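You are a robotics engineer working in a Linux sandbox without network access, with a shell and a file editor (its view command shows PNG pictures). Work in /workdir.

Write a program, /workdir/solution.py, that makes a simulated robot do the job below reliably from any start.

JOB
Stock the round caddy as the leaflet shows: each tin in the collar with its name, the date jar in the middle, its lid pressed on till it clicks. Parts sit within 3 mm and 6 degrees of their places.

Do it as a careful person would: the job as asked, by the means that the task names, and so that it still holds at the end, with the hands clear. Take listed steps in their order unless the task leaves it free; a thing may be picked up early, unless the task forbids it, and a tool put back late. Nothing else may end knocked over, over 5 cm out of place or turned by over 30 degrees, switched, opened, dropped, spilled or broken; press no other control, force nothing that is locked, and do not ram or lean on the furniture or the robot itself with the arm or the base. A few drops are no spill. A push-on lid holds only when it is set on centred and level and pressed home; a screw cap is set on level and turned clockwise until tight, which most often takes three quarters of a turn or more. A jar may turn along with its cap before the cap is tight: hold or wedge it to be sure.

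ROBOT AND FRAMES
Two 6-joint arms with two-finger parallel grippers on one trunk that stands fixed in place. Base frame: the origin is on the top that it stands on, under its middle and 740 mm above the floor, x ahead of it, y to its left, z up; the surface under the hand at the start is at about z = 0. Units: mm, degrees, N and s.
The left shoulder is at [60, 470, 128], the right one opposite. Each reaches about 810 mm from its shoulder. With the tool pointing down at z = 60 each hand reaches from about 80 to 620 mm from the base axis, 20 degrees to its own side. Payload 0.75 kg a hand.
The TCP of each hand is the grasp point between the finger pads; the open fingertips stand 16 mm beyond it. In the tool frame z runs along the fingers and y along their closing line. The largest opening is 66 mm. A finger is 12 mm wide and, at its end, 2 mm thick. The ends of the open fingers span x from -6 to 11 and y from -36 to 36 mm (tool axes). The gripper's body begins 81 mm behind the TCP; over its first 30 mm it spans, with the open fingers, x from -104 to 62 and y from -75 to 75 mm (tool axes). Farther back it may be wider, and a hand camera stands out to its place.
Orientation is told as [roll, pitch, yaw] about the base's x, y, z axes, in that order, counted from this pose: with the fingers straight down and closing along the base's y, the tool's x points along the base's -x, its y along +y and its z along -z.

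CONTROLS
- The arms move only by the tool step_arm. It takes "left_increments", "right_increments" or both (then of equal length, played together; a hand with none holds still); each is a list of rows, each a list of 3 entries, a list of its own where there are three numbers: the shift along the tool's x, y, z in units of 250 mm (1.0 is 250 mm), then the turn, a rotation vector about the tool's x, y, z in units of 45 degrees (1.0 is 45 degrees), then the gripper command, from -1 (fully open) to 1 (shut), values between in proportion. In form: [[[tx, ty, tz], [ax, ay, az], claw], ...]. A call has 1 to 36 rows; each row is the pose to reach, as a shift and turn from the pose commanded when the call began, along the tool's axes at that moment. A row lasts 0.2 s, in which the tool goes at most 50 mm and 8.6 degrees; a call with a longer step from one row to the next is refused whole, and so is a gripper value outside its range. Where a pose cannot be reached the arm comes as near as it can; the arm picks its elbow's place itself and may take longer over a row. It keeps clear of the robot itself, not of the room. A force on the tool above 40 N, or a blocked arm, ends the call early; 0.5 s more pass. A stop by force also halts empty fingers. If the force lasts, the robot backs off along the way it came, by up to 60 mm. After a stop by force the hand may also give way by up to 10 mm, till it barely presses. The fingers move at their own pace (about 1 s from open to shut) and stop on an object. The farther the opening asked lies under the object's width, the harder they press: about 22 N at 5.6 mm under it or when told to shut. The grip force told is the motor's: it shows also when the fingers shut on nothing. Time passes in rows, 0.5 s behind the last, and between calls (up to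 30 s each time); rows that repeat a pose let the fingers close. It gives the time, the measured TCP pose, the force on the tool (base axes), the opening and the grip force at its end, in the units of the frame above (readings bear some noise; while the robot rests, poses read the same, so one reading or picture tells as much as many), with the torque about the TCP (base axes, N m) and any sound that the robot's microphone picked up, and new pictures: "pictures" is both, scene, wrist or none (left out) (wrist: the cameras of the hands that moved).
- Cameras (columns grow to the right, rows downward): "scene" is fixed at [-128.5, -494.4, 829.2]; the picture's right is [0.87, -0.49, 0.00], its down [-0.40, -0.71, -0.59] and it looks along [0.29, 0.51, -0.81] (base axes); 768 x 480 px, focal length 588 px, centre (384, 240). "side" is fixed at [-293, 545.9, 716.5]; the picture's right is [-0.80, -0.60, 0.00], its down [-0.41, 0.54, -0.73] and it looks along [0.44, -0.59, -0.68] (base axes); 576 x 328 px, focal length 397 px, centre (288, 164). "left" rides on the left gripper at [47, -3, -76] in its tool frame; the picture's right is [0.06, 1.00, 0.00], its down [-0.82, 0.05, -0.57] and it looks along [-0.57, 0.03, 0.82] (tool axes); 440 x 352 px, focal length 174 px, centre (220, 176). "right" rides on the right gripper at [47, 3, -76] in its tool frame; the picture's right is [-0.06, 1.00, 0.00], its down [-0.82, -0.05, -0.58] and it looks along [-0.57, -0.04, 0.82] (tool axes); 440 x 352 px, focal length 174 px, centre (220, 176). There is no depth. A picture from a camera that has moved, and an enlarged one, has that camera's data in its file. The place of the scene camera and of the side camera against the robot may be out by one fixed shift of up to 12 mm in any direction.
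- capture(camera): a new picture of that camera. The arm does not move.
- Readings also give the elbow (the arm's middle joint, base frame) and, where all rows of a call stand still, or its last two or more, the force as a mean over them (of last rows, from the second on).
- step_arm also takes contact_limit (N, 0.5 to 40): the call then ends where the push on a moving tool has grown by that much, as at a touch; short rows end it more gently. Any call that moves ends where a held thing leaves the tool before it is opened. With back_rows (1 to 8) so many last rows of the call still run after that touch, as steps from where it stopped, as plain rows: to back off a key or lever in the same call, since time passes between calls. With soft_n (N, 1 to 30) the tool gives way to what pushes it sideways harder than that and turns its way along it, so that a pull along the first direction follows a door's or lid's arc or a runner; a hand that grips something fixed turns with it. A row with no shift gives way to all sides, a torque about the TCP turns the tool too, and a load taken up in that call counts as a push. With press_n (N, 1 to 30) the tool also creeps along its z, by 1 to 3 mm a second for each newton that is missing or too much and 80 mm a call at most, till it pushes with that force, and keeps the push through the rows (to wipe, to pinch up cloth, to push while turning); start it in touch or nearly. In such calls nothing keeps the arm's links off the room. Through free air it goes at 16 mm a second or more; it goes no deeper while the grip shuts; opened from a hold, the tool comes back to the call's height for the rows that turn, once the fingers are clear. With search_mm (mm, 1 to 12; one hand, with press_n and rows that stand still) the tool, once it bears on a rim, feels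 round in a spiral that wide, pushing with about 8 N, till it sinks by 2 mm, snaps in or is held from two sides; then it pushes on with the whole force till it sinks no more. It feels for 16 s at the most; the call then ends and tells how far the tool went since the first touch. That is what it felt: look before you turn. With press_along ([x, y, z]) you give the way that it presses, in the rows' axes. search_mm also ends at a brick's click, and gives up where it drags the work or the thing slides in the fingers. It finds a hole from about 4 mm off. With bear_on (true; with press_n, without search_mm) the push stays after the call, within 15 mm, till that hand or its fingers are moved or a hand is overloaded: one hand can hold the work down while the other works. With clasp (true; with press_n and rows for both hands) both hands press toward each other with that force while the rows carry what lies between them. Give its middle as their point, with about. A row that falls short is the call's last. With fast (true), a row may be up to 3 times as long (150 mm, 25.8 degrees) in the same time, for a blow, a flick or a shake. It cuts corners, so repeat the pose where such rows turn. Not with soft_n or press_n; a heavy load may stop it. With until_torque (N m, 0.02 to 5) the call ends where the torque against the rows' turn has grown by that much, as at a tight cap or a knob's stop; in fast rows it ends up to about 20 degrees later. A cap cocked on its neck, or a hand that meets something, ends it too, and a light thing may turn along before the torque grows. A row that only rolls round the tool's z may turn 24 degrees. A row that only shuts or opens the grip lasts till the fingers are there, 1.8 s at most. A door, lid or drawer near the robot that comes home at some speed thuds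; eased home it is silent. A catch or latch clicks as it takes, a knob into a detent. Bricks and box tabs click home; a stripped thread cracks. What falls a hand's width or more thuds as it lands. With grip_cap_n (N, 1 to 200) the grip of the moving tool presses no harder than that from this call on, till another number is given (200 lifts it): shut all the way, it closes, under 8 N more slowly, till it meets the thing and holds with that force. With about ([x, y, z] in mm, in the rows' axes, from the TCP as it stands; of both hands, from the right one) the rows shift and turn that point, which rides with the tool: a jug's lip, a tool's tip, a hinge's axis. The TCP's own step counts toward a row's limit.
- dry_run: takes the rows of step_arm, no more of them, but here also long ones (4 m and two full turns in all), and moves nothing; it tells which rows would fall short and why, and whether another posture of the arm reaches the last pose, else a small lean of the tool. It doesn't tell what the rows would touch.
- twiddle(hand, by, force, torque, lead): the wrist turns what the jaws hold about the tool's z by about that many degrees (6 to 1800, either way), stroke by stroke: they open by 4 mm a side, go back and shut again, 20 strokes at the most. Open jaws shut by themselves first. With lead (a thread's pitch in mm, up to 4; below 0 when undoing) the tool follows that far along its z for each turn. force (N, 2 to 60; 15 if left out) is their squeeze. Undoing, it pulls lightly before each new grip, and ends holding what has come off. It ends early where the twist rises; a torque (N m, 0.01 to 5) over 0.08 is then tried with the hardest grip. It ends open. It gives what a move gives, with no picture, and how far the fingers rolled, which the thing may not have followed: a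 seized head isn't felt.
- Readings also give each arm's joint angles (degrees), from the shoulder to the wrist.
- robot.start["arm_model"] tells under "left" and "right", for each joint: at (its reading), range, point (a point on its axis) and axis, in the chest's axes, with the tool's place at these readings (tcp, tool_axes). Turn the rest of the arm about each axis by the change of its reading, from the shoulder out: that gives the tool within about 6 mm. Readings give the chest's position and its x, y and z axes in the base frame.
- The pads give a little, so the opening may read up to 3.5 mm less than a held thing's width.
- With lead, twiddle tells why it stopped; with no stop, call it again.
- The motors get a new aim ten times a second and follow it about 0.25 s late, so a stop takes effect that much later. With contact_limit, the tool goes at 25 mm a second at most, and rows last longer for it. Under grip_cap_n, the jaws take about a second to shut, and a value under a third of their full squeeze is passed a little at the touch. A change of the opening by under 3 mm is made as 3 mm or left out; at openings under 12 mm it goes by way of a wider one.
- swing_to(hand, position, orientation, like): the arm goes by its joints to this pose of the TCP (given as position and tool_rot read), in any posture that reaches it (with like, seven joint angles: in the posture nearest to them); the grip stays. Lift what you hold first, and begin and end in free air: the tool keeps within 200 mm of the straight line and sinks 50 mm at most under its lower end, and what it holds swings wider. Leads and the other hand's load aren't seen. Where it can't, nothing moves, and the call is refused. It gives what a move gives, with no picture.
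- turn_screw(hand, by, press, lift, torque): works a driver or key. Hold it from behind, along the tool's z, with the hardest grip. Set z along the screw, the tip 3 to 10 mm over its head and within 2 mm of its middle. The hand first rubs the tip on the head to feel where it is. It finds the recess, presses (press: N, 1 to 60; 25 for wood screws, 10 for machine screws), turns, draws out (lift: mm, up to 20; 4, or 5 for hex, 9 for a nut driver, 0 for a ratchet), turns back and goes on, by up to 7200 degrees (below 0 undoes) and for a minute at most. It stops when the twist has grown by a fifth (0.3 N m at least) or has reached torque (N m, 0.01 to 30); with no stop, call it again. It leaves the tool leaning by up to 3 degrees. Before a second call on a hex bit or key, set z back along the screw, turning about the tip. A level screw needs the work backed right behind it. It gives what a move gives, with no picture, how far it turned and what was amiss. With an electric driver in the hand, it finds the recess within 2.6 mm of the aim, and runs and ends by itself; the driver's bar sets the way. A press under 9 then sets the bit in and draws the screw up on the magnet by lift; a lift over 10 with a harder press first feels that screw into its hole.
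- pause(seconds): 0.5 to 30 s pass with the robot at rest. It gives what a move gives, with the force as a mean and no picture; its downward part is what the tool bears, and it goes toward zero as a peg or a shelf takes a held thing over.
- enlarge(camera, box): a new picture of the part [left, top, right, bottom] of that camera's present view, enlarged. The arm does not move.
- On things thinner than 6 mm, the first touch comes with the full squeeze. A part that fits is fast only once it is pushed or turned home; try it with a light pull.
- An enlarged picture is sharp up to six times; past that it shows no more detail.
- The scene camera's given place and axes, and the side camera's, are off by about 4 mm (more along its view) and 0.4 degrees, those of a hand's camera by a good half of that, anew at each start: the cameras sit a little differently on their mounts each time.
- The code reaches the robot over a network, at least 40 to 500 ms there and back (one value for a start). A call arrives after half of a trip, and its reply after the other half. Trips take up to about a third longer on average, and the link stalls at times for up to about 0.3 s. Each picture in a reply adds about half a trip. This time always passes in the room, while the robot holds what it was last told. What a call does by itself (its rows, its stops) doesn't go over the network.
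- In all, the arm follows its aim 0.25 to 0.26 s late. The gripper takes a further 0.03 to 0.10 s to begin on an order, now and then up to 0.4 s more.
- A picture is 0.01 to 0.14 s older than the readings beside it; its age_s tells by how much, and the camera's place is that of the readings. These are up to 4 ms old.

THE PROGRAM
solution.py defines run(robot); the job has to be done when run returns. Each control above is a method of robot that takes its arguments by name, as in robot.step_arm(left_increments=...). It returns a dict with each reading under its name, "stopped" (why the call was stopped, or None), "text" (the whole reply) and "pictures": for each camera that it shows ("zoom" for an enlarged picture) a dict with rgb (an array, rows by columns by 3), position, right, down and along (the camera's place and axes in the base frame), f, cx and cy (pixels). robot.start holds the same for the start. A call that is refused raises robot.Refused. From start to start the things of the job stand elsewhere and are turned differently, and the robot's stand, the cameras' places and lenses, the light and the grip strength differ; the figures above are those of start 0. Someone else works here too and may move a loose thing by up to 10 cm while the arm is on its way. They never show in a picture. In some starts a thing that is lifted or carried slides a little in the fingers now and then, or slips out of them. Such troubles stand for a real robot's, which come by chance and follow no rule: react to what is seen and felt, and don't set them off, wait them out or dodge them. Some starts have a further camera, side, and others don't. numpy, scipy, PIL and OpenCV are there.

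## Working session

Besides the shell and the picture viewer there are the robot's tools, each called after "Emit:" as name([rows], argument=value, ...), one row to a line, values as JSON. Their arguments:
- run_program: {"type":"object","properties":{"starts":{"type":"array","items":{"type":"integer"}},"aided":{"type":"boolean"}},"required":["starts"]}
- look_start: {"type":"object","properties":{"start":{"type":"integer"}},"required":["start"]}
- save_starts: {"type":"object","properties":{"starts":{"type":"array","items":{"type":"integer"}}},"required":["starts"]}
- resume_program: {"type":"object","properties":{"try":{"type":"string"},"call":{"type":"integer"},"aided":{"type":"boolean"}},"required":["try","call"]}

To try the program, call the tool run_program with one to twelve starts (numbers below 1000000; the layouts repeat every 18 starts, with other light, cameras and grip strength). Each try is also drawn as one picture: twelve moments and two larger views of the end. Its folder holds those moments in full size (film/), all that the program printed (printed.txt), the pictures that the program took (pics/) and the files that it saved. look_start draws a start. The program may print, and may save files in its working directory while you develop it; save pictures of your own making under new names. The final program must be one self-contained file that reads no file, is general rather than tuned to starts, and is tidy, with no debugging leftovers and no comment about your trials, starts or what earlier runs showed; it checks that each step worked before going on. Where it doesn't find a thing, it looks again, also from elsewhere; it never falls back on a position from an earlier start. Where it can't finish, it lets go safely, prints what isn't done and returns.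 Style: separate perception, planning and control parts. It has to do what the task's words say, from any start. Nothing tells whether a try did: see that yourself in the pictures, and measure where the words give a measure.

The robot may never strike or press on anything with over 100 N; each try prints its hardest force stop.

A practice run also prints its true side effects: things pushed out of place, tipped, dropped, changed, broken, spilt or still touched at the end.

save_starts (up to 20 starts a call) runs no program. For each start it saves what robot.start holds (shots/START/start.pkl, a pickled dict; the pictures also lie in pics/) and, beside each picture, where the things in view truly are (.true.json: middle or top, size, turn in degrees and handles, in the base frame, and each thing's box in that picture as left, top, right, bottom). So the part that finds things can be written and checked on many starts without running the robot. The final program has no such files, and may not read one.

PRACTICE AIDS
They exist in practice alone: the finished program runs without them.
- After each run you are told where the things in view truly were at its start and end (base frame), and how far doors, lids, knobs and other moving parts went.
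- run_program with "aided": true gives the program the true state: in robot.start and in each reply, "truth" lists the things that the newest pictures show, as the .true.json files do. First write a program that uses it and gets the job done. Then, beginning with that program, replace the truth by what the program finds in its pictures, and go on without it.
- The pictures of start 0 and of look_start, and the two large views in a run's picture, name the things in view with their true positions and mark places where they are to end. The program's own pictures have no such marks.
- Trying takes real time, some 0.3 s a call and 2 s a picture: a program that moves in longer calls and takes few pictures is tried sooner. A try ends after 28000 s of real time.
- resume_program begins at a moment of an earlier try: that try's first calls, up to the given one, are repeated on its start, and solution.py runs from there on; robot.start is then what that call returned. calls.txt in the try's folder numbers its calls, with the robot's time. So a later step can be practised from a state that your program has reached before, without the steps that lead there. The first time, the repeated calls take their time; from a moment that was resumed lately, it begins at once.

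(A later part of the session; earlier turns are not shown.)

```bash
cd /workdir; ls; cat build.sh; wc -l src/*.py dev_*.py; cat src/00_head.py src/10_things.py src/12_shapes.py
```

```text
__pycache__
an1.py
an2.py
ba.pkl
ba.py
build.sh
cal.py
cols.pkl
core.py
dev_a.py
dev_b.py
dev_log.py
dev_step.py
dev_survey.py
kin0.py
lib0.py
mont.py
parts.pkl
pics
runs
shots
show.py
solution.py
src
start0
sv.py
t_caddy.py
t_col.py
t_col2.py
t_find.py
t_fit.py
t_fit2.py
t_guard.py
t_guard2.py
t_leaf.py
t_lid.py
t_plan.py
t_seed.py
util.py
v
#!/bin/bash
# usage: build.sh [extra dev file]
cd /workdir; cat src/[0-9]*.py > core.py; cat core.py $@ > solution.py; python3 -c "import ast;ast.parse(open('solution.py').read())"
  154 src/00_head.py
   95 src/10_things.py
   71 src/12_shapes.py
  192 src/20_view.py
   61 src/22_caddy.py
  210 src/24_parts.py
  142 src/30_kin.py
   16 src/32_route.py
  205 src/34_plan.py
  134 src/40_arm.py
  222 src/50_job.py
    5 dev_a.py
   24 dev_b.py
   84 dev_log.py
   24 dev_step.py
   50 dev_survey.py
 1689 total
"""Stock the round caddy in the leaflet's order: date jar, its lid, then the eight tins.

Perception fits edge models of the caddy and the parts to the pictures, planning picks
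arm, grasp and route against a clearance model, and control drives the soft joints with
their friction made up for. Lengths are in mm, angles in radians unless a name says deg.
"""
import itertools
from dataclasses import dataclass, field

import cv2
import numpy as np
from scipy.optimize import linear_sum_assignment
from scipy.spatial.transform import Rotation

# ======================================================================================
# Geometry
# ======================================================================================

DEG = np.pi / 180
UP = np.array([0.0, 0.0, 1.0])
TOOL_DOWN = np.diag([-1.0, 1.0, -1.0])


class Trouble(Exception):
    """A step did not work out; the caller may look again and retry."""


def unit(v):
    v = np.asarray(v, float)
    return v / np.maximum(np.linalg.norm(v, axis=-1, keepdims=True), 1e-12)


def norm(v):
    return float(np.linalg.norm(v))


def wrap(angle):
    return (angle + np.pi) % (2 * np.pi) - np.pi


def angle_between(a, b):
    return float(np.arccos(np.clip(unit(a) @ unit(b), -1, 1)))


def rot_z(a):
    c, s = np.cos(a), np.sin(a)
    return np.array([[c, -s, 0], [s, c, 0], [0, 0, 1.0]])


def rot_y(a):
    c, s = np.cos(a), np.sin(a)
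    return np.array([[c, 0, s], [0, 1.0, 0], [-s, 0, c]])


def rot_vec(v):
    return cv2.Rodrigues(np.asarray(v, float))[0]


def vec_of(rotation):
    return Rotation.from_matrix(rotation).as_rotvec()


def swing(a, b):
    """The shortest rotation that takes direction a to direction b."""
    axis = np.cross(a, b)
    if norm(axis) < 1e-9:
        axis = np.cross(a, [1.0, 0.1, 0.0])
    return rot_vec(unit(axis) * angle_between(a, b))


def heading(a):
    """Level unit vectors at the angles a."""
    a = np.asarray(a, float)
    return np.stack([np.cos(a), np.sin(a), np.zeros_like(a)], -1)


def around(count, phase=0.0):
    return heading(phase + np.arange(count) * 2 * np.pi / count)


def level_grid(reach, step, heights=(0.0,)):
    """Shifts on a level grid within a circle."""
    ticks = np.arange(-int(reach / step), int(reach / step) + 1) * step
    grid = np.array(list(itertools.product(ticks, ticks, heights)), float)
    return grid[np.hypot(grid[:, 0], grid[:, 1]) <= reach + 0.3 * step]


class Pose:
    """A rigid frame: its axes as the columns of R, its origin p."""

    def __init__(self, R=None, p=(0, 0, 0)):
        self.R = np.eye(3) if R is None else np.asarray(R, float)
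        self.p = np.asarray(p, float)

    def __matmul__(self, other):
        return Pose(self.R @ other.R, self.R @ other.p + self.p)

    @property
    def axis(self):
        return self.R[:, 2]

    @property
    def yaw(self):
        return float(np.arctan2(self.R[1, 0], self.R[0, 0]))

    def inverse(self):
        return Pose(self.R.T, -self.R.T @ self.p)

    def to_world(self, points):
        return np.asarray(points, float) @ self.R.T + self.p

    def to_local(self, points):
        return (np.asarray(points, float) - self.p) @ self.R

    def shifted(self, shift):
        return Pose(self.R, self.p + shift)

    def turned(self, rotation, about=None):
        about = self.p if about is None else about
        return Pose(rotation @ self.R, about + rotation @ (self.p - about))

    def minus(self, other):
        """Turn (as a rotation vector) and shift that take the other pose to this one."""
        return np.r_[vec_of(self.R @ other.R.T), self.p - other.p]


@dataclass
class Cylinder:
    """A solid cylinder along the z axis of its pose."""
    pose: Pose
    radius: float
    low: float
    high: float

    def distance(self, points):
        local = self.pose.to_local(points)
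        out = np.hypot(local[..., 0], local[..., 1]) - self.radius
        over = np.maximum(self.low - local[..., 2], local[..., 2] - self.high)
        return np.hypot(np.maximum(out, 0), np.maximum(over, 0)) + np.minimum(np.maximum(out, over), 0)

    def hides(self, points, eye, grow=0.0):
        """Which of the points lie behind this cylinder as seen from the eye."""
        start = self.pose.to_local(points)
        ray = self.pose.to_local(eye) - start
        a = ray[:, 0] ** 2 + ray[:, 1] ** 2 + 1e-9
        b = start[:, 0] * ray[:, 0] + start[:, 1] * ray[:, 1]
        root = b * b - a * (start[:, 0] ** 2 + start[:, 1] ** 2 - (self.radius + grow) ** 2)
        half = np.sqrt(np.maximum(root, 0))
        rise = np.where(np.abs(ray[:, 2]) < 1e-6, 1e-6, ray[:, 2])
        ends = (np.array([[self.low - grow], [self.high + grow]]) - start[:, 2]) / rise
        enter = np.maximum(np.maximum((-b - half) / a, ends.min(0)), 0)
        leave = np.minimum(np.minimum((-b + half) / a, ends.max(0)), 1)
        return (root > 0) & (enter < leave)


# ======================================================================================
# What the things and the hand look like
# ======================================================================================

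PLATE_RADIUS, PLATE_TOP, COLLAR_TOP, COLLAR_RING = 138.0, 20.0, 32.0, 82.0
RED_DOT = np.array([-125.0, 0.0, PLATE_TOP])
BOARD_TOP = 10.0
JAR, LID = "date jar", "date jar lid"
# The collars' names anticlockwise from the red dot, as the leaflet shows them from above.
COLLAR_NAMES = ["sesame", "coconut", "cardamom", "ghee", "pumpkin seed", "cashew", "pistachio", "walnut"]
LEAFLET_ORDER = [JAR, LID, "pistachio", "cashew", "pumpkin seed", "ghee",
                 "cardamom", "coconut", "sesame", "walnut"]
COLLARS = dict(zip(COLLAR_NAMES, COLLAR_RING * around(8, 202.5 * DEG)))
COLLARS[JAR] = np.zeros(3)


def circle_edges(centre, radius, outward, count):
    """Points of a level circle, with tangents that have the side 'outward' (+1, -1) on their right."""
    spokes = around(count, 0.5 * np.pi / count)
    return np.asarray(centre) + radius * spokes, outward * np.cross(UP, spokes)


class CaddyShape:
    """The caddy's edges between wood and not wood; the latter lies right of each tangent."""
    signed = True

    def __init__(self):
        rims, flat = [], []
        for name, centre in COLLARS.items():
            bore = 30.0 if name == JAR else 26.0
            rims.append(circle_edges(centre + COLLAR_TOP * UP, bore + 3, -1, 32))
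            rims.append(circle_edges(centre + (COLLAR_TOP - 1.4) * UP, bore, 1, 32))
        for out in around(8, 22.5 * DEG):
            centre, side = 122.6 * out + (PLATE_TOP + 0.6) * UP, np.cross(UP, out)
            for sign in (-1, 1):
                for across, along, count in ((8.6 * out, 25 * side, 9), (27.2 * side, 6 * out, 4)):
                    points = centre + sign * across + np.outer(np.linspace(-1, 1, count), along)
                    flat.append((points, np.tile(-sign * np.cross(UP, unit(across)), (count, 1))))
        self.rims = [np.vstack(part) for part in zip(*rims)]
        self.labels = [np.vstack(part) for part in zip(*flat)]
        self.plate = circle_edges((PLATE_TOP - 0.7) * UP, PLATE_RADIUS, 1, 96)
        self.collars = [Cylinder(Pose(p=centre), 34.0 if name == JAR else 30.0, PLATE_TOP, COLLAR_TOP + 1)
                        for name, centre in COLLARS.items()]

    def edges(self, eye):
        far = ((eye - self.plate[0])[:, :2] * self.plate[0][:, :2]).sum(1) < 0
        low = [np.vstack([a, b[far]]) for a, b in zip(self.labels, self.plate)]
        seen = ~np.any([collar.hides(low[0], eye) for collar in self.collars], axis=0)
        return np.vstack([self.rims[0], low[0][seen]]), np.vstack([self.rims[1], low[1][seen]])


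CADDY = CaddyShape()

# Cross-sections of a finger: tool z, x from, x to, and y from, y to beyond half the opening.
FINGER_SECTIONS = np.array([[16, -4, 7, 0, 2], [8, -6, 9, 0.3, 5], [0, -8, 11, 0.5, 8], [-8, -11, 13, 0.8, 11],
                            [-16, -13, 15, 1, 13.5], [-26, -17, 18, 1.5, 17], [-36, -20, 21, 2, 20],
                            [-46, -24, 27, 2.2, 22], [-56, -27, 31, 2.5, 23], [-72, -22, 23, 2.5, 23]])
FULL_OPENING = 66.0


def finger_points(side, opening):
    """Points on one finger's outline in the tool frame."""
    return np.array([[x, side * (opening / 2 + y), z] for z, x0, x1, y0, y1 in FINGER_SECTIONS
                     for x in (x0, (x0 + x1) / 2, x1) for y in (y0, y1)])



class FingerGap:
    """The two fingers' inner edges as the hand's camera sees them, in the tool frame."""
    signed = False

    def __init__(self, opening):
        edge = np.linspace([-3.8, opening / 2, 10.0], [-11.0, opening / 2, -40.0], 30)
        self.points = np.vstack([edge, edge * [1, -1, 1]])
        self.tangents = np.tile(unit(edge[-1] - edge[0]), (60, 1))

    def edges(self, eye):
        return self.points, self.tangents


def box_points(*sides):
    """Points on a box's outside; each side is given as (from, to, number of points)."""
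    return np.array(list(itertools.product(*(np.linspace(*side) for side in sides))))


# The hand behind the fingers: its camera, the fingers' rail, the bracket opposite the camera, the wrist.
HAND_BODY = np.vstack([box_points((33, 62, 3), (-17, 17, 3), (-92, -63, 2)),
                       box_points((-35, 30, 4), (-75, 75, 9), (-70, -70, 1)),
                       box_points((-110, -50, 4), (-28, 28, 4), (-140, -88, 2)),
                       box_points((-45, 45, 2), (-45, 45, 2), (-200, -110, 3))])


def hand_points(opening):
    return np.vstack([finger_points(-1, opening), finger_points(1, opening), HAND_BODY])

class TurnedShape:
    """A solid of revolution over its frame's origin: drums (radius, low, high) and marks on its top."""
    signed = False

    def __init__(self, drums, rings, telling, grip_height):
        self.drums = [Cylinder(Pose(), *drum) for drum in drums]
        self.grip_height, self.grip_width = grip_height, 2 * self.drums[-1].radius
        self.skin = np.vstack([d.radius * around(16) + z * UP for d in self.drums for z in (d.low, d.high)])
        self.radius, self.height = max(d.radius for d in self.drums), self.drums[-1].high
        self.telling = telling  # the rings (radius, height) that show best from above
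        circles = [circle_edges(z * UP, r, 1, int(1.5 * r)) for r, z in telling + rings]
        self.rings = [np.vstack(part) for part in zip(*circles)]

    def solids(self, pose):
        return [Cylinder(pose, d.radius, d.low, d.high) for d in self.drums]

    def edges(self, eye):
        points, tangents = [self.rings[0]], [self.rings[1]]
        bearing, away = np.arctan2(eye[1], eye[0]), np.hypot(eye[0], eye[1])
        for drum in self.drums:
            if away > 1.3 * drum.radius:
                heights = np.arange(drum.low + 2, drum.high - 1, 4.5)
                for side in (-1, 1):
                    rim = drum.radius * heading(bearing + side * np.arccos(drum.radius / away))
                    points.append(rim + np.outer(heights, UP))
                    tangents.append(np.tile(UP, (len(heights), 1)))
        points, tangents = np.vstack(points), np.vstack(tangents)
        seen = ~np.any([drum.hides(points, eye, -0.8) for drum in self.drums], axis=0)
        return points[seen], tangents[seen]

    def resting(self, axis, place, floor):
        """Its pose with this axis, its middle over the place, and its lowest point on the floor."""
        across = np.hypot(axis[0], axis[1])
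        lowest = min(z * axis[2] - d.radius * across for d in self.drums for z in (d.low, d.high))
        return Pose(swing(UP, axis), np.r_[(place - 0.5 * self.height * axis)[:2], floor - lowest])

    def middle(self, pose):
        return pose.to_world(0.5 * self.height * UP)


TIN_SHAPE = TurnedShape([(25, 0, 46)], [(25, 0.5)], [(24.9, 45.3), (20, 46)], 36.0)
JAR_SHAPE = TurnedShape([(29, 0, 66)], [(29, 61), (28.5, 0.5)], [(29, 66), (25.5, 66)], 56.0)
LID_SHAPE = TurnedShape([(25, 0, 5), (29, 5, 13), (8, 13, 24), (12, 24, 35)],
                        [(29, 5.3), (12, 25)], [(28.9, 12.7), (11.7, 34.3)], 32.0)
SHAPES = {name: {JAR: JAR_SHAPE, LID: LID_SHAPE}.get(name, TIN_SHAPE) for name in LEAFLET_ORDER}
# Each tin's paint: logarithms of red to green and of green to blue, and of its brightness.
TIN_PAINTS = {"pistachio": (0.43, -0.40, 4.6), "cashew": (-0.19, -0.33, 4.55), "pumpkin seed": (-0.33, 0.45, 4.45),
              "ghee": (0.24, 0.97, 4.65), "cardamom": (0.08, 0.08, 4.05), "coconut": (0.06, 0.08, 5.1),
              "sesame": (0.89, 0.14, 4.25), "walnut": (0.37, 0.35, 4.3)}
PAINT_SCATTER = np.array([0.09, 0.14, 0.28])


class Leaflet:
    """The leaning sheet on its stand; the origin is the middle of its lower edge."""
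    signed = False
    WIDTH, LENGTH, SLOPE = 420.0, 297.0, rot_y(28 * DEG)[:, 2]

    def __init__(self, pose=None):
        self.pose = pose

    def edges(self, eye):
        side = np.array([0.0, 1.0, 0.0])
        across, up = np.outer(np.linspace(-0.5, 0.5, 40), self.WIDTH * side), np.outer(np.linspace(0, 1, 30), self.LENGTH * self.SLOPE)
        points = np.vstack([across, across + up[-1], up + across[0], up + across[-1]]) + 2 * UP
        return points, np.vstack([np.tile(side, (80, 1)), np.tile(self.SLOPE, (60, 1))])

    def distance(self, points):
        x, y, z = np.moveaxis(self.pose.to_local(points), -1, 0)
        face = np.maximum(z * self.SLOPE[0] - x * self.SLOPE[2], z - self.LENGTH * self.SLOPE[2])
        return np.maximum(face, np.abs(y) - self.WIDTH / 2)
```

```bash
cd /workdir; cat src/20_view.py src/22_caddy.py
```

```text
# ======================================================================================
# Perception: pictures and edge fitting
# ======================================================================================

def camera_pose(picture):
    u, _, v = np.linalg.svd(np.stack([picture["right"], picture["down"], picture["along"]], 1))
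    return Pose(u @ v, picture["position"])


class View:
    """A picture, where it was taken from, and which of its pixels the fingers cover."""

    def __init__(self, picture, pose=None):
        self.rgb = np.asarray(picture["rgb"], np.float32)
        self.pose = camera_pose(picture) if pose is None else pose
        self.gain = 140 / max(np.percentile(self.rgb[::4, ::4], 75), 40)
        self.focal = float(picture["f"])
        self.centre = np.array([picture["cx"], picture["cy"]]) - 0.5
        self.free = np.zeros(self.rgb.shape[:2], np.float32)
        self.free[2:-2, 2:-2] = 1
        self.cache = {}

    def cover(self, points):
        """Marks the outline of these points as not showing the room."""
        ahead = self.pose.to_local(points)[:, 2] > 3
        outline = cv2.convexHull(np.round(self.project(points[ahead])).astype(np.int32))
        cv2.fillConvexPoly(self.free, outline, 0)
        cv2.polylines(self.free, [outline], True, 0, max(2, int(0.05 * self.focal)))

    def project(self, points):
        local = self.pose.to_local(points)
        return self.centre + self.focal * local[..., :2] / np.maximum(local[..., 2:], 1.0)

    def pixel_size(self, point):
        return max(self.pose.to_local(point)[2], 1.0) / self.focal

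    @staticmethod
    def sample(image, pixels):
        """Interpolated values of an image at an array of pixels; zero outside it."""
        shape, count = pixels.shape[:-1], pixels[..., 0].size
        flat = np.zeros((count // 1024 * 1024 + 1024, 2), np.float32)
        flat[:count] = np.clip(pixels.reshape(-1, 2), -1e4, 1e4)
        values = cv2.remap(image, flat.reshape(-1, 1024, 2), None, cv2.INTER_LINEAR)
        return values.reshape((-1,) + image.shape[2:])[:count].reshape(shape + image.shape[2:])

    def shows(self, points):
        return self.sample(self.free, self.project(points)) > 0.99

    def colours(self, points):
        return self.sample(self.rgb, self.project(points))

    def channels(self, signed):
        """What edges are sought in: how unlike wood a pixel is, or its brightness and hue."""
        if signed not in self.cache:
            rgb = cv2.GaussianBlur(self.rgb, (0, 0), 0.6) * self.gain
            r, g, b = cv2.split(rgb)
            if signed:
                self.cache[signed] = np.dstack([b - 0.55 * r, 0 * r])
            else:
                total = r + g + b + 60
                self.cache[signed] = np.dstack([100 * np.log(total), 500 * (r - g) / total, 350 * (g - b) / total])
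        return self.cache[signed]

    def edge_field(self, signed, blur):
        """Edge directions as a vector field of at most unit length; unsigned ones at twice their angle."""
        blur = max(round(2 * blur) / 2, 0.5)
        if (signed, blur) not in self.cache:
            image = self.channels(signed)
            if signed or blur > 1:
                image = cv2.GaussianBlur(image, (0, 0), blur / 2)
            gx, gy = (cv2.Sobel(image, cv2.CV_32F, *d, scale=0.125) for d in ((1, 0), (0, 1)))
            xx, yy, xy = (gx * gx).sum(2), (gy * gy).sum(2), (gx * gy).sum(2)
            if signed:
                vectors = np.dstack([gx[..., 0], gy[..., 0]]) / np.sqrt(xx + yy + 9)[..., None]
            else:
                vectors = np.dstack([xx - yy, 2 * xy]) / (xx + yy + 6)[..., None]
            self.cache[signed, blur] = cv2.GaussianBlur(vectors * self.free[..., None], (0, 0), blur * 0.7)
        return self.cache[signed, blur]

    def edge_points(self, shape, pose, hiders=(), cropped=True):
        """The shape's edge points that can be seen from here: in space, as pixels, and their normals."""
        points, tangents = shape.edges(pose.to_local(self.pose.p))
        points, tangents = pose.to_world(points), tangents @ pose.R.T
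        seen = self.shows(points) if cropped else np.ones(len(points), bool)
        for hider in hiders:
            seen &= ~hider.hides(points, self.pose.p, 1.5)
        points, tangents = points[seen], tangents[seen]
        pixels = self.project(points)
        along = unit(self.project(points + 0.1 * tangents) - pixels)
        return points, pixels, np.stack([-along[:, 1], along[:, 0]], 1)


def edge_votes(view, shape, pose, shifts, blur_mm, hiders=(), stride=1):
    """For each shift of the pose: the summed agreement of edges with the shape's, and how many were in view."""
    points, _, normals = view.edge_points(shape, pose, hiders, cropped=False)
    points, normals = points[::stride], normals[::stride]
    if not shape.signed:
        normals = np.stack([normals[:, 0] ** 2 - normals[:, 1] ** 2, 2 * normals[:, 0] * normals[:, 1]], 1)
    local = (view.pose.to_local(points).astype(np.float32)[None]
             + (shifts @ view.pose.R).astype(np.float32)[:, None])
    pixels = local[..., :2] * (view.focal / np.maximum(local[..., 2:], 1)) + view.centre.astype(np.float32)
    vectors = view.edge_field(shape.signed, min(blur_mm / view.pixel_size(pose.p), 5))
    votes = view.sample(vectors, pixels).reshape(len(shifts), -1) @ normals.ravel().astype(np.float32)
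    return votes, view.sample(view.free, pixels).sum(1), len(points)


def scan(views, shape, poses, shifts, blur_mm, hiders=(), keep=1, stride=1):
    """Tries each pose at each shift; gives the best (score, pose) pairs, one for a pose at most."""
    found = []
    for pose in poses:
        parts = [edge_votes(view, shape, pose, shifts, blur_mm, hiders, stride) for view in views]
        votes, seen = sum(p[0] for p in parts), sum(p[1] for p in parts)
        scores = votes / (seen + 0.25 * max(p[2] for p in parts) + 1)
        best = int(np.argmax(scores))
        found.append((float(scores[best]), pose.shifted(shifts[best])))
    return sorted(found, key=lambda item: -item[0])[:keep]


def nearest_edges(view, signed, pixels, normals, reach):
    """How far along each normal the likeliest edge lies (pixels), and its strength."""
    steps = np.linspace(-reach, reach, 25)
    half = max(0.6, reach / 8)
    probes = pixels[:, None] + steps[None, :, None] * normals[:, None]
    image, across = view.channels(signed), half * normals[:, None]
    slope = (view.sample(image, probes + across) - view.sample(image, probes - across)) / (2 * half)
    slope = slope[..., 0] if signed else np.linalg.norm(slope, axis=2)
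    slope *= view.sample(view.free, probes) > 0.99
    peak = (slope[:, 1:-1] >= slope[:, :-2]) & (slope[:, 1:-1] > slope[:, 2:])
    merit = peak * np.sqrt(np.maximum(slope[:, 1:-1], 0)) * np.exp(-1.2 * (steps[1:-1] / reach) ** 2)
    rows, best = np.arange(len(pixels)), merit.argmax(1) + 1
    before, top, after = (slope[rows, best + k] for k in (-1, 0, 1))
    vertex = np.clip(0.5 * (before - after) / np.minimum(before - 2 * top + after, -1e-6), -0.5, 0.5)
    return steps[best] + vertex * (steps[1] - steps[0]), np.where(merit.max(1) > 0, top, 0)


@dataclass
class Fit:
    pose: Pose
    support: float          # share of the visible edge points that lie on an edge
    count: int              # number of edge points in view
    covariance: np.ndarray  # of turn and shift about the pose's origin


def refine(views, shape, pose, spread, reaches_mm, hiders=(), anchor=None):
    """Draws the shape onto the nearest edges; spread is how far (turn, shift) it may leave the anchor."""
    anchor = anchor or pose
    prior = np.diag(1 / np.asarray(spread, float) ** 2)
    hessian, support, count = prior, 0.0, 0
    for reach_mm in reaches_mm:
        rows, gaps, weights, scales = [np.zeros((0, 6))], [np.zeros(0)], [np.zeros(0)], [np.zeros(0)]
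        for view in views:
            points, pixels, normals = view.edge_points(shape, pose, hiders)
            if len(points) < 4:
                continue
            reach = max(reach_mm / view.pixel_size(pose.p), 1.6)
            gap, strength = nearest_edges(view, shape.signed, pixels, normals, reach)
            local = view.pose.to_local(points)
            slant = -(normals * local[:, :2]).sum(1) / local[:, 2]
            pull = (np.c_[normals, slant] * view.focal / local[:, 2:]) @ view.pose.R.T
            rows.append(np.c_[np.cross(points - pose.p, pull), pull])
            gaps.append(gap)
            weights.append(strength ** 2 / (strength ** 2 + 6))
            scales.append(np.full(len(gap), max(0.3 * reach, 0.5)))
        rows, gaps, weights, scales = map(np.concatenate, (rows, gaps, weights, scales))
        step, count = np.zeros(6), len(gaps)
        for _ in range(4):
            trust = weights / (1 + ((gaps - rows @ step) / scales) ** 2)
            hessian = rows.T @ (rows * trust[:, None]) + prior
            step = np.linalg.solve(hessian, rows.T @ (gaps * trust) - prior @ pose.minus(anchor))
        support = float((weights * np.exp(-0.5 * ((gaps - rows @ step) / (1.2 * scales)) ** 2)).sum() / max(count, 1))
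        pose = pose.turned(rot_vec(step[:3])).shifted(step[3:])
    return Fit(pose, support, count, np.linalg.inv(hessian))


def spread(tilt_deg, spin_deg, level_mm, height_mm):
    return np.array([tilt_deg * DEG, tilt_deg * DEG, spin_deg * DEG, level_mm, level_mm, height_mm])


def top_view(view, centre, half, step):
    """The level plane through the centre as the view shows it: grid points, their colours, which are seen."""
    ticks = np.arange(-half, half + step / 2, step)
    points = np.asarray(centre, float) + np.stack([*np.meshgrid(ticks, ticks), np.zeros((len(ticks),) * 2)], -1)
    return points, view.colours(points), view.shows(points)


def peaks(image, count, apart):
    """Rows and columns of the highest local maxima."""
    rows, cols = np.nonzero(image >= cv2.dilate(image, np.ones((2 * apart + 1,) * 2, np.uint8)))
    order = np.argsort(-image[rows, cols])[:count]
    return list(zip(rows[order], cols[order]))


# ======================================================================================
# Perception: the caddy
# ======================================================================================

CADDY_SUPPORT = 0.55
WORK_CENTRE, WORK_HALF = np.array([300.0, 40.0, 0.0]), 600.0


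def track_caddy(view, guess, hiders=(), doubt_mm=8.0, doubt_deg=0.0, yaws_deg=(0,)):
    """Fits the caddy near a guess. doubt_deg is how far the camera may be turned from where it is told."""
    leans = (-doubt_deg, 0, doubt_deg) if doubt_deg else (0,)
    poses = [guess.turned(rot_vec(np.array([a, b, yaw]) * DEG))
             for a in leans for b in leans for yaw in yaws_deg]
    step = float(np.clip(doubt_mm / 8, 1.5, 3.5))
    heights = (-3 * doubt_deg, 0, 3 * doubt_deg) if doubt_deg else (0,)
    starts = scan([view], CADDY, poses, level_grid(doubt_mm, step, heights), 0.7 * step, hiders,
                  keep=4, stride=5 if len(poses) > 20 else 3)
    loose = spread(2 + doubt_deg, 5, 10, 4 + 3 * doubt_deg)
    fits = [refine([view], CADDY, pose, loose, (5, 4, 3, 2.5, 2, 1.5, 1.2), hiders) for _, pose in starts]
    best = max(fits, key=lambda fit: fit.support)
    return best if best.support > CADDY_SUPPORT and best.count > 110 else None


def brown_discs(view, count):
    """Places where the view shows a disc of brown wood of the plate's size."""
    step = 6.0
    points, rgb, seen = top_view(view, WORK_CENTRE + PLATE_TOP * UP, WORK_HALF, step)
    r, g, b = cv2.split(rgb + 4)
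    brown = np.clip((r / g - 1.2) / 0.15, -1, 1) * (g > 0.9 * b) * seen
    ticks = np.arange(-30, 31) * step
    radius = np.hypot(*np.meshgrid(ticks, ticks))
    kernel = 1.0 * (radius < PLATE_RADIUS) - 1.3 * ((radius > PLATE_RADIUS + 5) & (radius < PLATE_RADIUS + 40))
    match = cv2.filter2D((brown + 0.3 * seen).astype(np.float32), -1, kernel, borderType=cv2.BORDER_CONSTANT)
    return [points[at] * [1, 1, 0] for at in peaks(match, count, 8)]


def face_red_dot(view, pose, hiders=()):
    """Turns the pose by eighths till the red dot is where it belongs; None if the dot is not seen."""
    turns = [pose @ Pose(rot_z(k * 45 * DEG)) for k in range(8)]
    redness = []
    for turn in turns:
        spot, wood = (turn.to_world(RED_DOT + offsets) for offsets in
                      (3 * around(6), np.array([[14, 0, 0], [17, 0, 0], [9, 7, 0], [9, -7, 0]])))
        if not view.shows(spot).all() or any(h.hides(spot, view.pose.p, 2).any() for h in hiders):
            redness.append(0.0)
            continue
        (r, g, b), (wr, wg, wb) = (np.median(view.colours(p), 0) + 5 for p in (spot, wood))
        redness.append(min((r - 2 * g + b) / r - (wr - 2 * wg + wb) / wr, 1.0) * (r > 1.3 * g) * (r > 0.9 * wr))
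    second, first = np.argsort(redness)[-2:]
    return turns[first] if redness[first] > 0.17 and redness[first] > redness[second] + 0.12 else None


def find_caddy(view, hiders=(), doubt_deg=0.0):
    """Seeks the caddy in the whole view; its turn is found only up to an eighth."""
    for centre in brown_discs(view, 3):
        fit = track_caddy(view, Pose(p=centre), hiders, 35, doubt_deg, np.arange(0, 45, 3))
        if fit:
            return fit
    return None
```

```bash
cd /workdir; cat src/24_parts.py
```

```text
# ======================================================================================
# Perception: the parts
# ======================================================================================

def stances(shape, near=None):
    """Ways to stand with the top where a pose has it: on the table, on a board, or leaning over a board's edge."""
    place = (near or Pose()).to_world(shape.telling[0][1] * UP)
    poses = [shape.resting(UP, place, floor) for floor in (0, BOARD_TOP)]
    poses += [shape.resting(np.cos(tilt) * UP + np.sin(tilt) * way, place, 0)
              for tilt, ways in ((14 * DEG, 8), (23 * DEG, 12)) for way in around(ways)]
    return [pose.shifted((place - pose.to_world(shape.telling[0][1] * UP)) * [1, 1, 0]) for pose in poses]


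class EdgeSweep:
    """The edges of several views, cast onto level planes; those of real things add up at their height."""
    STEP, PLANE = 2.0, 50.0

    def __init__(self, views, centre, half):
        self.corner = np.array([centre[0] - half[0], centre[1] - half[1]])
        self.size = tuple(int(2 * h / self.STEP) + 1 for h in half)
        self.fields, self.levels = [], {}
        for view in views:
            eye = view.pose.p
            if eye[2] < 150:
                continue
            ticks = np.arange(-1.6, 1.6, self.STEP / (eye[2] - self.PLANE)) * (eye[2] - self.PLANE)
            xs, ys = (eye[k] + ticks[np.abs(eye[k] + ticks - centre[k]) < half[k] + 60] for k in (0, 1))
            if min(len(xs), len(ys)) < 10:
                continue
            points = np.stack([*np.meshgrid(xs, ys), np.full((len(ys), len(xs)), self.PLANE)], -1)
            pixels = view.project(points)
            image = view.sample(view.channels(False), pixels)
            gx, gy = (cv2.Sobel(image, cv2.CV_32F, *d, scale=0.125) for d in ((1, 0), (0, 1)))
            xx, yy, xy = (gx * gx).sum(2), (gy * gy).sum(2), (gx * gy).sum(2)
            weight = cv2.erode(1.0 * (view.sample(view.free, pixels) > 0.99), np.ones((3, 3)))
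            weight *= unit(eye - points)[..., 2] ** 3 * min(250 / eye[2], 1)
            field = np.dstack([(xx - yy) / (xx + yy + 12), 2 * xy / (xx + yy + 12), np.ones_like(xx)])
            self.fields.append((eye, np.array([xs[0], ys[0]]), (field * weight[..., None]).astype(np.float32)))

    def level(self, height):
        height = 2 * round(height / 2)
        if height not in self.levels:
            total = np.zeros(self.size[::-1] + (3,), np.float32)
            for eye, corner, field in self.fields:
                scale = (eye[2] - self.PLANE) / (eye[2] - height)
                shift = (eye[:2] + scale * (self.corner - eye[:2]) - corner) / self.STEP
                total += cv2.warpAffine(field, np.c_[scale * np.eye(2), shift], self.size,
                                        flags=cv2.INTER_LINEAR | cv2.WARP_INVERSE_MAP)
            total = cv2.GaussianBlur(total, (0, 0), 0.5)
            self.levels[height] = [np.pad(total[..., k] / (total[..., 2] + 0.25), 30) for k in (0, 1)]
        return self.levels[height]

    def ring_scores(self, shape, pose):
        """How well the shape's telling rings meet edges, for the pose shifted to each cell."""
        total, count = np.zeros(self.size[::-1], np.float32), 0
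        for radius, height in shape.telling:
            points, tangents = circle_edges(height * UP, radius, 1, int(radius))
            for point, tangent in zip(pose.to_world(points), tangents @ pose.R.T):
                twice = 2 * np.arctan2(tangent[1], tangent[0])
                col, row = np.round(point[:2] / self.STEP).astype(int) + 30
                for image, share in zip(self.level(point[2]), (np.cos(twice), np.sin(twice))):
                    total -= np.float32(share) * image[row:row + self.size[1], col:col + self.size[0]]
                count += 1
        return total / count

    def seeds(self, shape, count):
        """The likeliest poses of the shape with their scores."""
        poses = stances(shape)
        scores = np.array([self.ring_scores(shape, pose) for pose in poses])
        best = scores.max(0)
        return [(float(best[row, col]), poses[scores[:, row, col].argmax()]
                 .shifted(np.r_[self.corner + self.STEP * np.array([col, row]), 0]))
                for row, col in peaks(best, count, 10)]


def best_views(views, point, count=4):
    """The views that show the point largest and most nearly from above."""
    showing = [view for view in views if view.shows(point + 22 * around(6)).sum() >= 5]
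    return sorted(showing, key=lambda view: view.pixel_size(point) / unit(view.pose.p - point)[2])[:count]


def agreement(views, shape, pose, hiders=()):
    """How well the pictures' edges run along the shape's, from about 0 for chance to 1."""
    return scan(views, shape, [pose], np.zeros((1, 3)), 0.6, hiders)[0][0]


def settle(views, shape, poses, doubt_mm, hiders=()):
    """The best (agreement, pose) that the shape takes on from any of these poses; upright ones are favoured."""
    step = max(1.5, doubt_mm / 6)
    starts = [pose for _, pose in scan(views, shape, poses, level_grid(doubt_mm, step), step, hiders, len(poses))]
    starts = starts[:4] + [pose for pose in starts[4:] if pose.axis[2] > 0.999]
    fits = [refine(views, shape, pose, spread(2 if pose.axis[2] > 0.999 else 5, 1, 8, 2.5),
                   (3, 2.5, 2, 1.5, 1.2, 1, 0.8), hiders).pose for pose in starts]
    return max(((agreement(views, shape, pose, hiders), pose) for pose in fits),
               key=lambda fit: fit[0] + 0.05 * (angle_between(fit[1].axis, UP) < 5 * DEG))


def tin_paint(views, pose):
    """A tin's paint as logarithms of red to green, green to blue and brightness; glare is passed over."""
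    spokes, samples = around(24), []
    points = pose.to_world(np.vstack([22.6 * spokes + 46 * UP] + [25 * spokes + z * UP for z in (6, 11, 42)]))
    normals = np.vstack([np.tile(UP, (24, 1)), np.tile(spokes, (3, 1))]) @ pose.R.T
    for view in views:
        facing = (unit(view.pose.p - points) * normals).sum(1) > 0.4
        r, g, b = np.log(view.colours(points[facing & view.shows(points)]) * view.gain + 10).T
        samples.append(np.stack([r - g, g - b, (r + g + b) / 3], 1))
    samples = np.vstack(samples)
    samples = samples[np.argsort(np.hypot(samples[:, 0], samples[:, 1]))]
    return np.median(samples[len(samples) // 3:], 0) if len(samples) else np.zeros(3)


@dataclass
class Sighting:
    shape: TurnedShape
    pose: Pose
    agreement: float
    paint: np.ndarray = None

    @property
    def middle(self):
        return self.shape.middle(self.pose)

    def mismatch(self, name):
        if SHAPES[name] is not self.shape:
            return 99.0
        colour = 1.0 if self.paint is None else norm((self.paint - TIN_PAINTS[name]) / PAINT_SCATTER)
        return 4 * (0.8 - self.agreement) + colour


WORST_MISMATCH = 4.0
LEAST_AGREEMENT = {TIN_SHAPE: 0.48, JAR_SHAPE: 0.42, LID_SHAPE: 0.38}


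def sight(views, shape, poses, doubt_mm, hiders=()):
    """The shape near one of these poses, if the views show it there."""
    views = best_views(views, poses[0].to_world(shape.height * UP))
    if not views:
        return None
    agreed, pose = settle(views, shape, poses, doubt_mm, hiders)
    views = best_views(views, pose.to_world(shape.height * UP))
    if agreed < LEAST_AGREEMENT[shape] or not views:
        return None
    return Sighting(shape, pose, agreed, tin_paint(views, pose) if shape is TIN_SHAPE else None)


def stood_up(shape, pose):
    """What is seen to lean by only a few degrees stands flat."""
    nearly = angle_between(pose.axis, UP) < 6 * DEG
    return pose.turned(swing(pose.axis, UP), about=pose.to_world(shape.height * UP)) if nearly else pose


def find_parts(views, centre, half, names, taken, expected):
    """Seeks the named parts in a region, away from the taken solids; a part is likeliest where it is expected."""
    sweep, options = EdgeSweep(views, centre, half), []
    for name, pose in expected.items():
        if (np.abs(pose.p - centre)[:2] < half).all():
            options.append((0.1, sight(views, SHAPES[name], [pose] + stances(SHAPES[name], pose), 6)))
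    for shape in {SHAPES[name]: None for name in names}:
        sure = [solid for bonus, found in options if found and found.agreement + bonus > 0.66
                for solid in found.shape.solids(found.pose)]
        seeds = [pose for score, pose in sweep.seeds(shape, 90) if score > 0.3
                 and all(solid.distance(shape.middle(pose)) > 14 for solid in taken + sure)]
        options += [(0.0, sight(views, shape, stances(shape, pose), 8))
                    for pose in seeds[:12 if shape is TIN_SHAPE else 5]]
    sightings = []
    for _, found in sorted((o for o in options if o[1]), key=lambda o: -o[0] - o[1].agreement):
        if all(norm(found.middle - other.middle) > 40 for other in sightings):
            sightings.append(found)
    costs = np.full((len(sightings), len(names)), WORST_MISMATCH)
    for (row, found), (col, name) in itertools.product(enumerate(sightings), enumerate(names)):
        away = norm(found.pose.p - expected[name].p) if name in expected else 50
        costs[row, col] = min(found.mismatch(name) - 2.0 * (away < 15) + 1.0 * (away > 130), WORST_MISMATCH)
    return {names[col]: stood_up(sightings[row].shape, sightings[row].pose)
            for row, col in zip(*linear_sum_assignment(costs)) if costs[row, col] < WORST_MISMATCH}


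def find_leaflet(views, caddy):
    """The leaflet stands behind the caddy, facing the robot."""
    poses = [Pose(rot_z(yaw * DEG), caddy.p + [190, 0, 0]) for yaw in range(-8, 9, 2)]
    shifts = level_grid(130, 5.0)
    score, pose = scan(views, Leaflet(), poses, shifts[np.abs(shifts[:, 0]) < 60], 3.0, stride=2)[0]
    return Leaflet(pose) if score > 0.3 else None


def find_in_hand(view, shape, hold):
    """How the shape sits in the fingers, in the tool's frame: as before, unless it is seen to have slid."""
    reaches = (2.5, 2, 1.5, 1.2, 1, 0.8)
    pose = refine([view], shape, hold, np.array([0.4 * DEG, 0.4 * DEG, 0.1 * DEG, 1, 1, 0.7]), reaches).pose
    kept = Sighting(shape, pose, agreement([view], shape, pose))
    turns = [hold.turned(rot_y(angle * DEG), about=np.zeros(3)) for angle in range(-30, 31, 6)]
    fits = [refine([view], shape, pose, np.array([1 * DEG, 4 * DEG, 0.5 * DEG, 5, 1, 5]), reaches).pose
            for _, pose in scan([view], shape, turns, level_grid(14, 1.4)[:, [0, 2, 1]], 1.2, keep=4)]
    slid = max((Sighting(shape, pose, agreement([view], shape, pose)) for pose in fits), key=lambda s: s.agreement)
    return slid if slid.agreement > kept.agreement + 0.05 else kept


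def bare_table(views, solids):
    """Spots where the views show nothing but the grey table top, with no board near."""
    step, grey, other = 5.0, 0.0, 0.0
    for view in views:
        points, rgb, seen = top_view(view, WORK_CENTRE, WORK_HALF, step)
        seen &= unit(view.pose.p - points)[..., 2] > 0.6
        r, g, b = cv2.split(rgb * view.gain + 10)
        plain = (r < 1.25 * b) & (g > 45)
        grey, other = grey + (seen & plain), other + (seen & ~plain)
    disc = cv2.getStructuringElement(cv2.MORPH_ELLIPSE, (17, 17))
    bare = cv2.erode((grey > other).astype(np.uint8), disc)[::2, ::2] > 0
    spots = points[::2, ::2][bare]
    return spots[(spots[:, 0] > 30) & (np.min([solid.distance(spots) for solid in solids], 0) > 30)]
```

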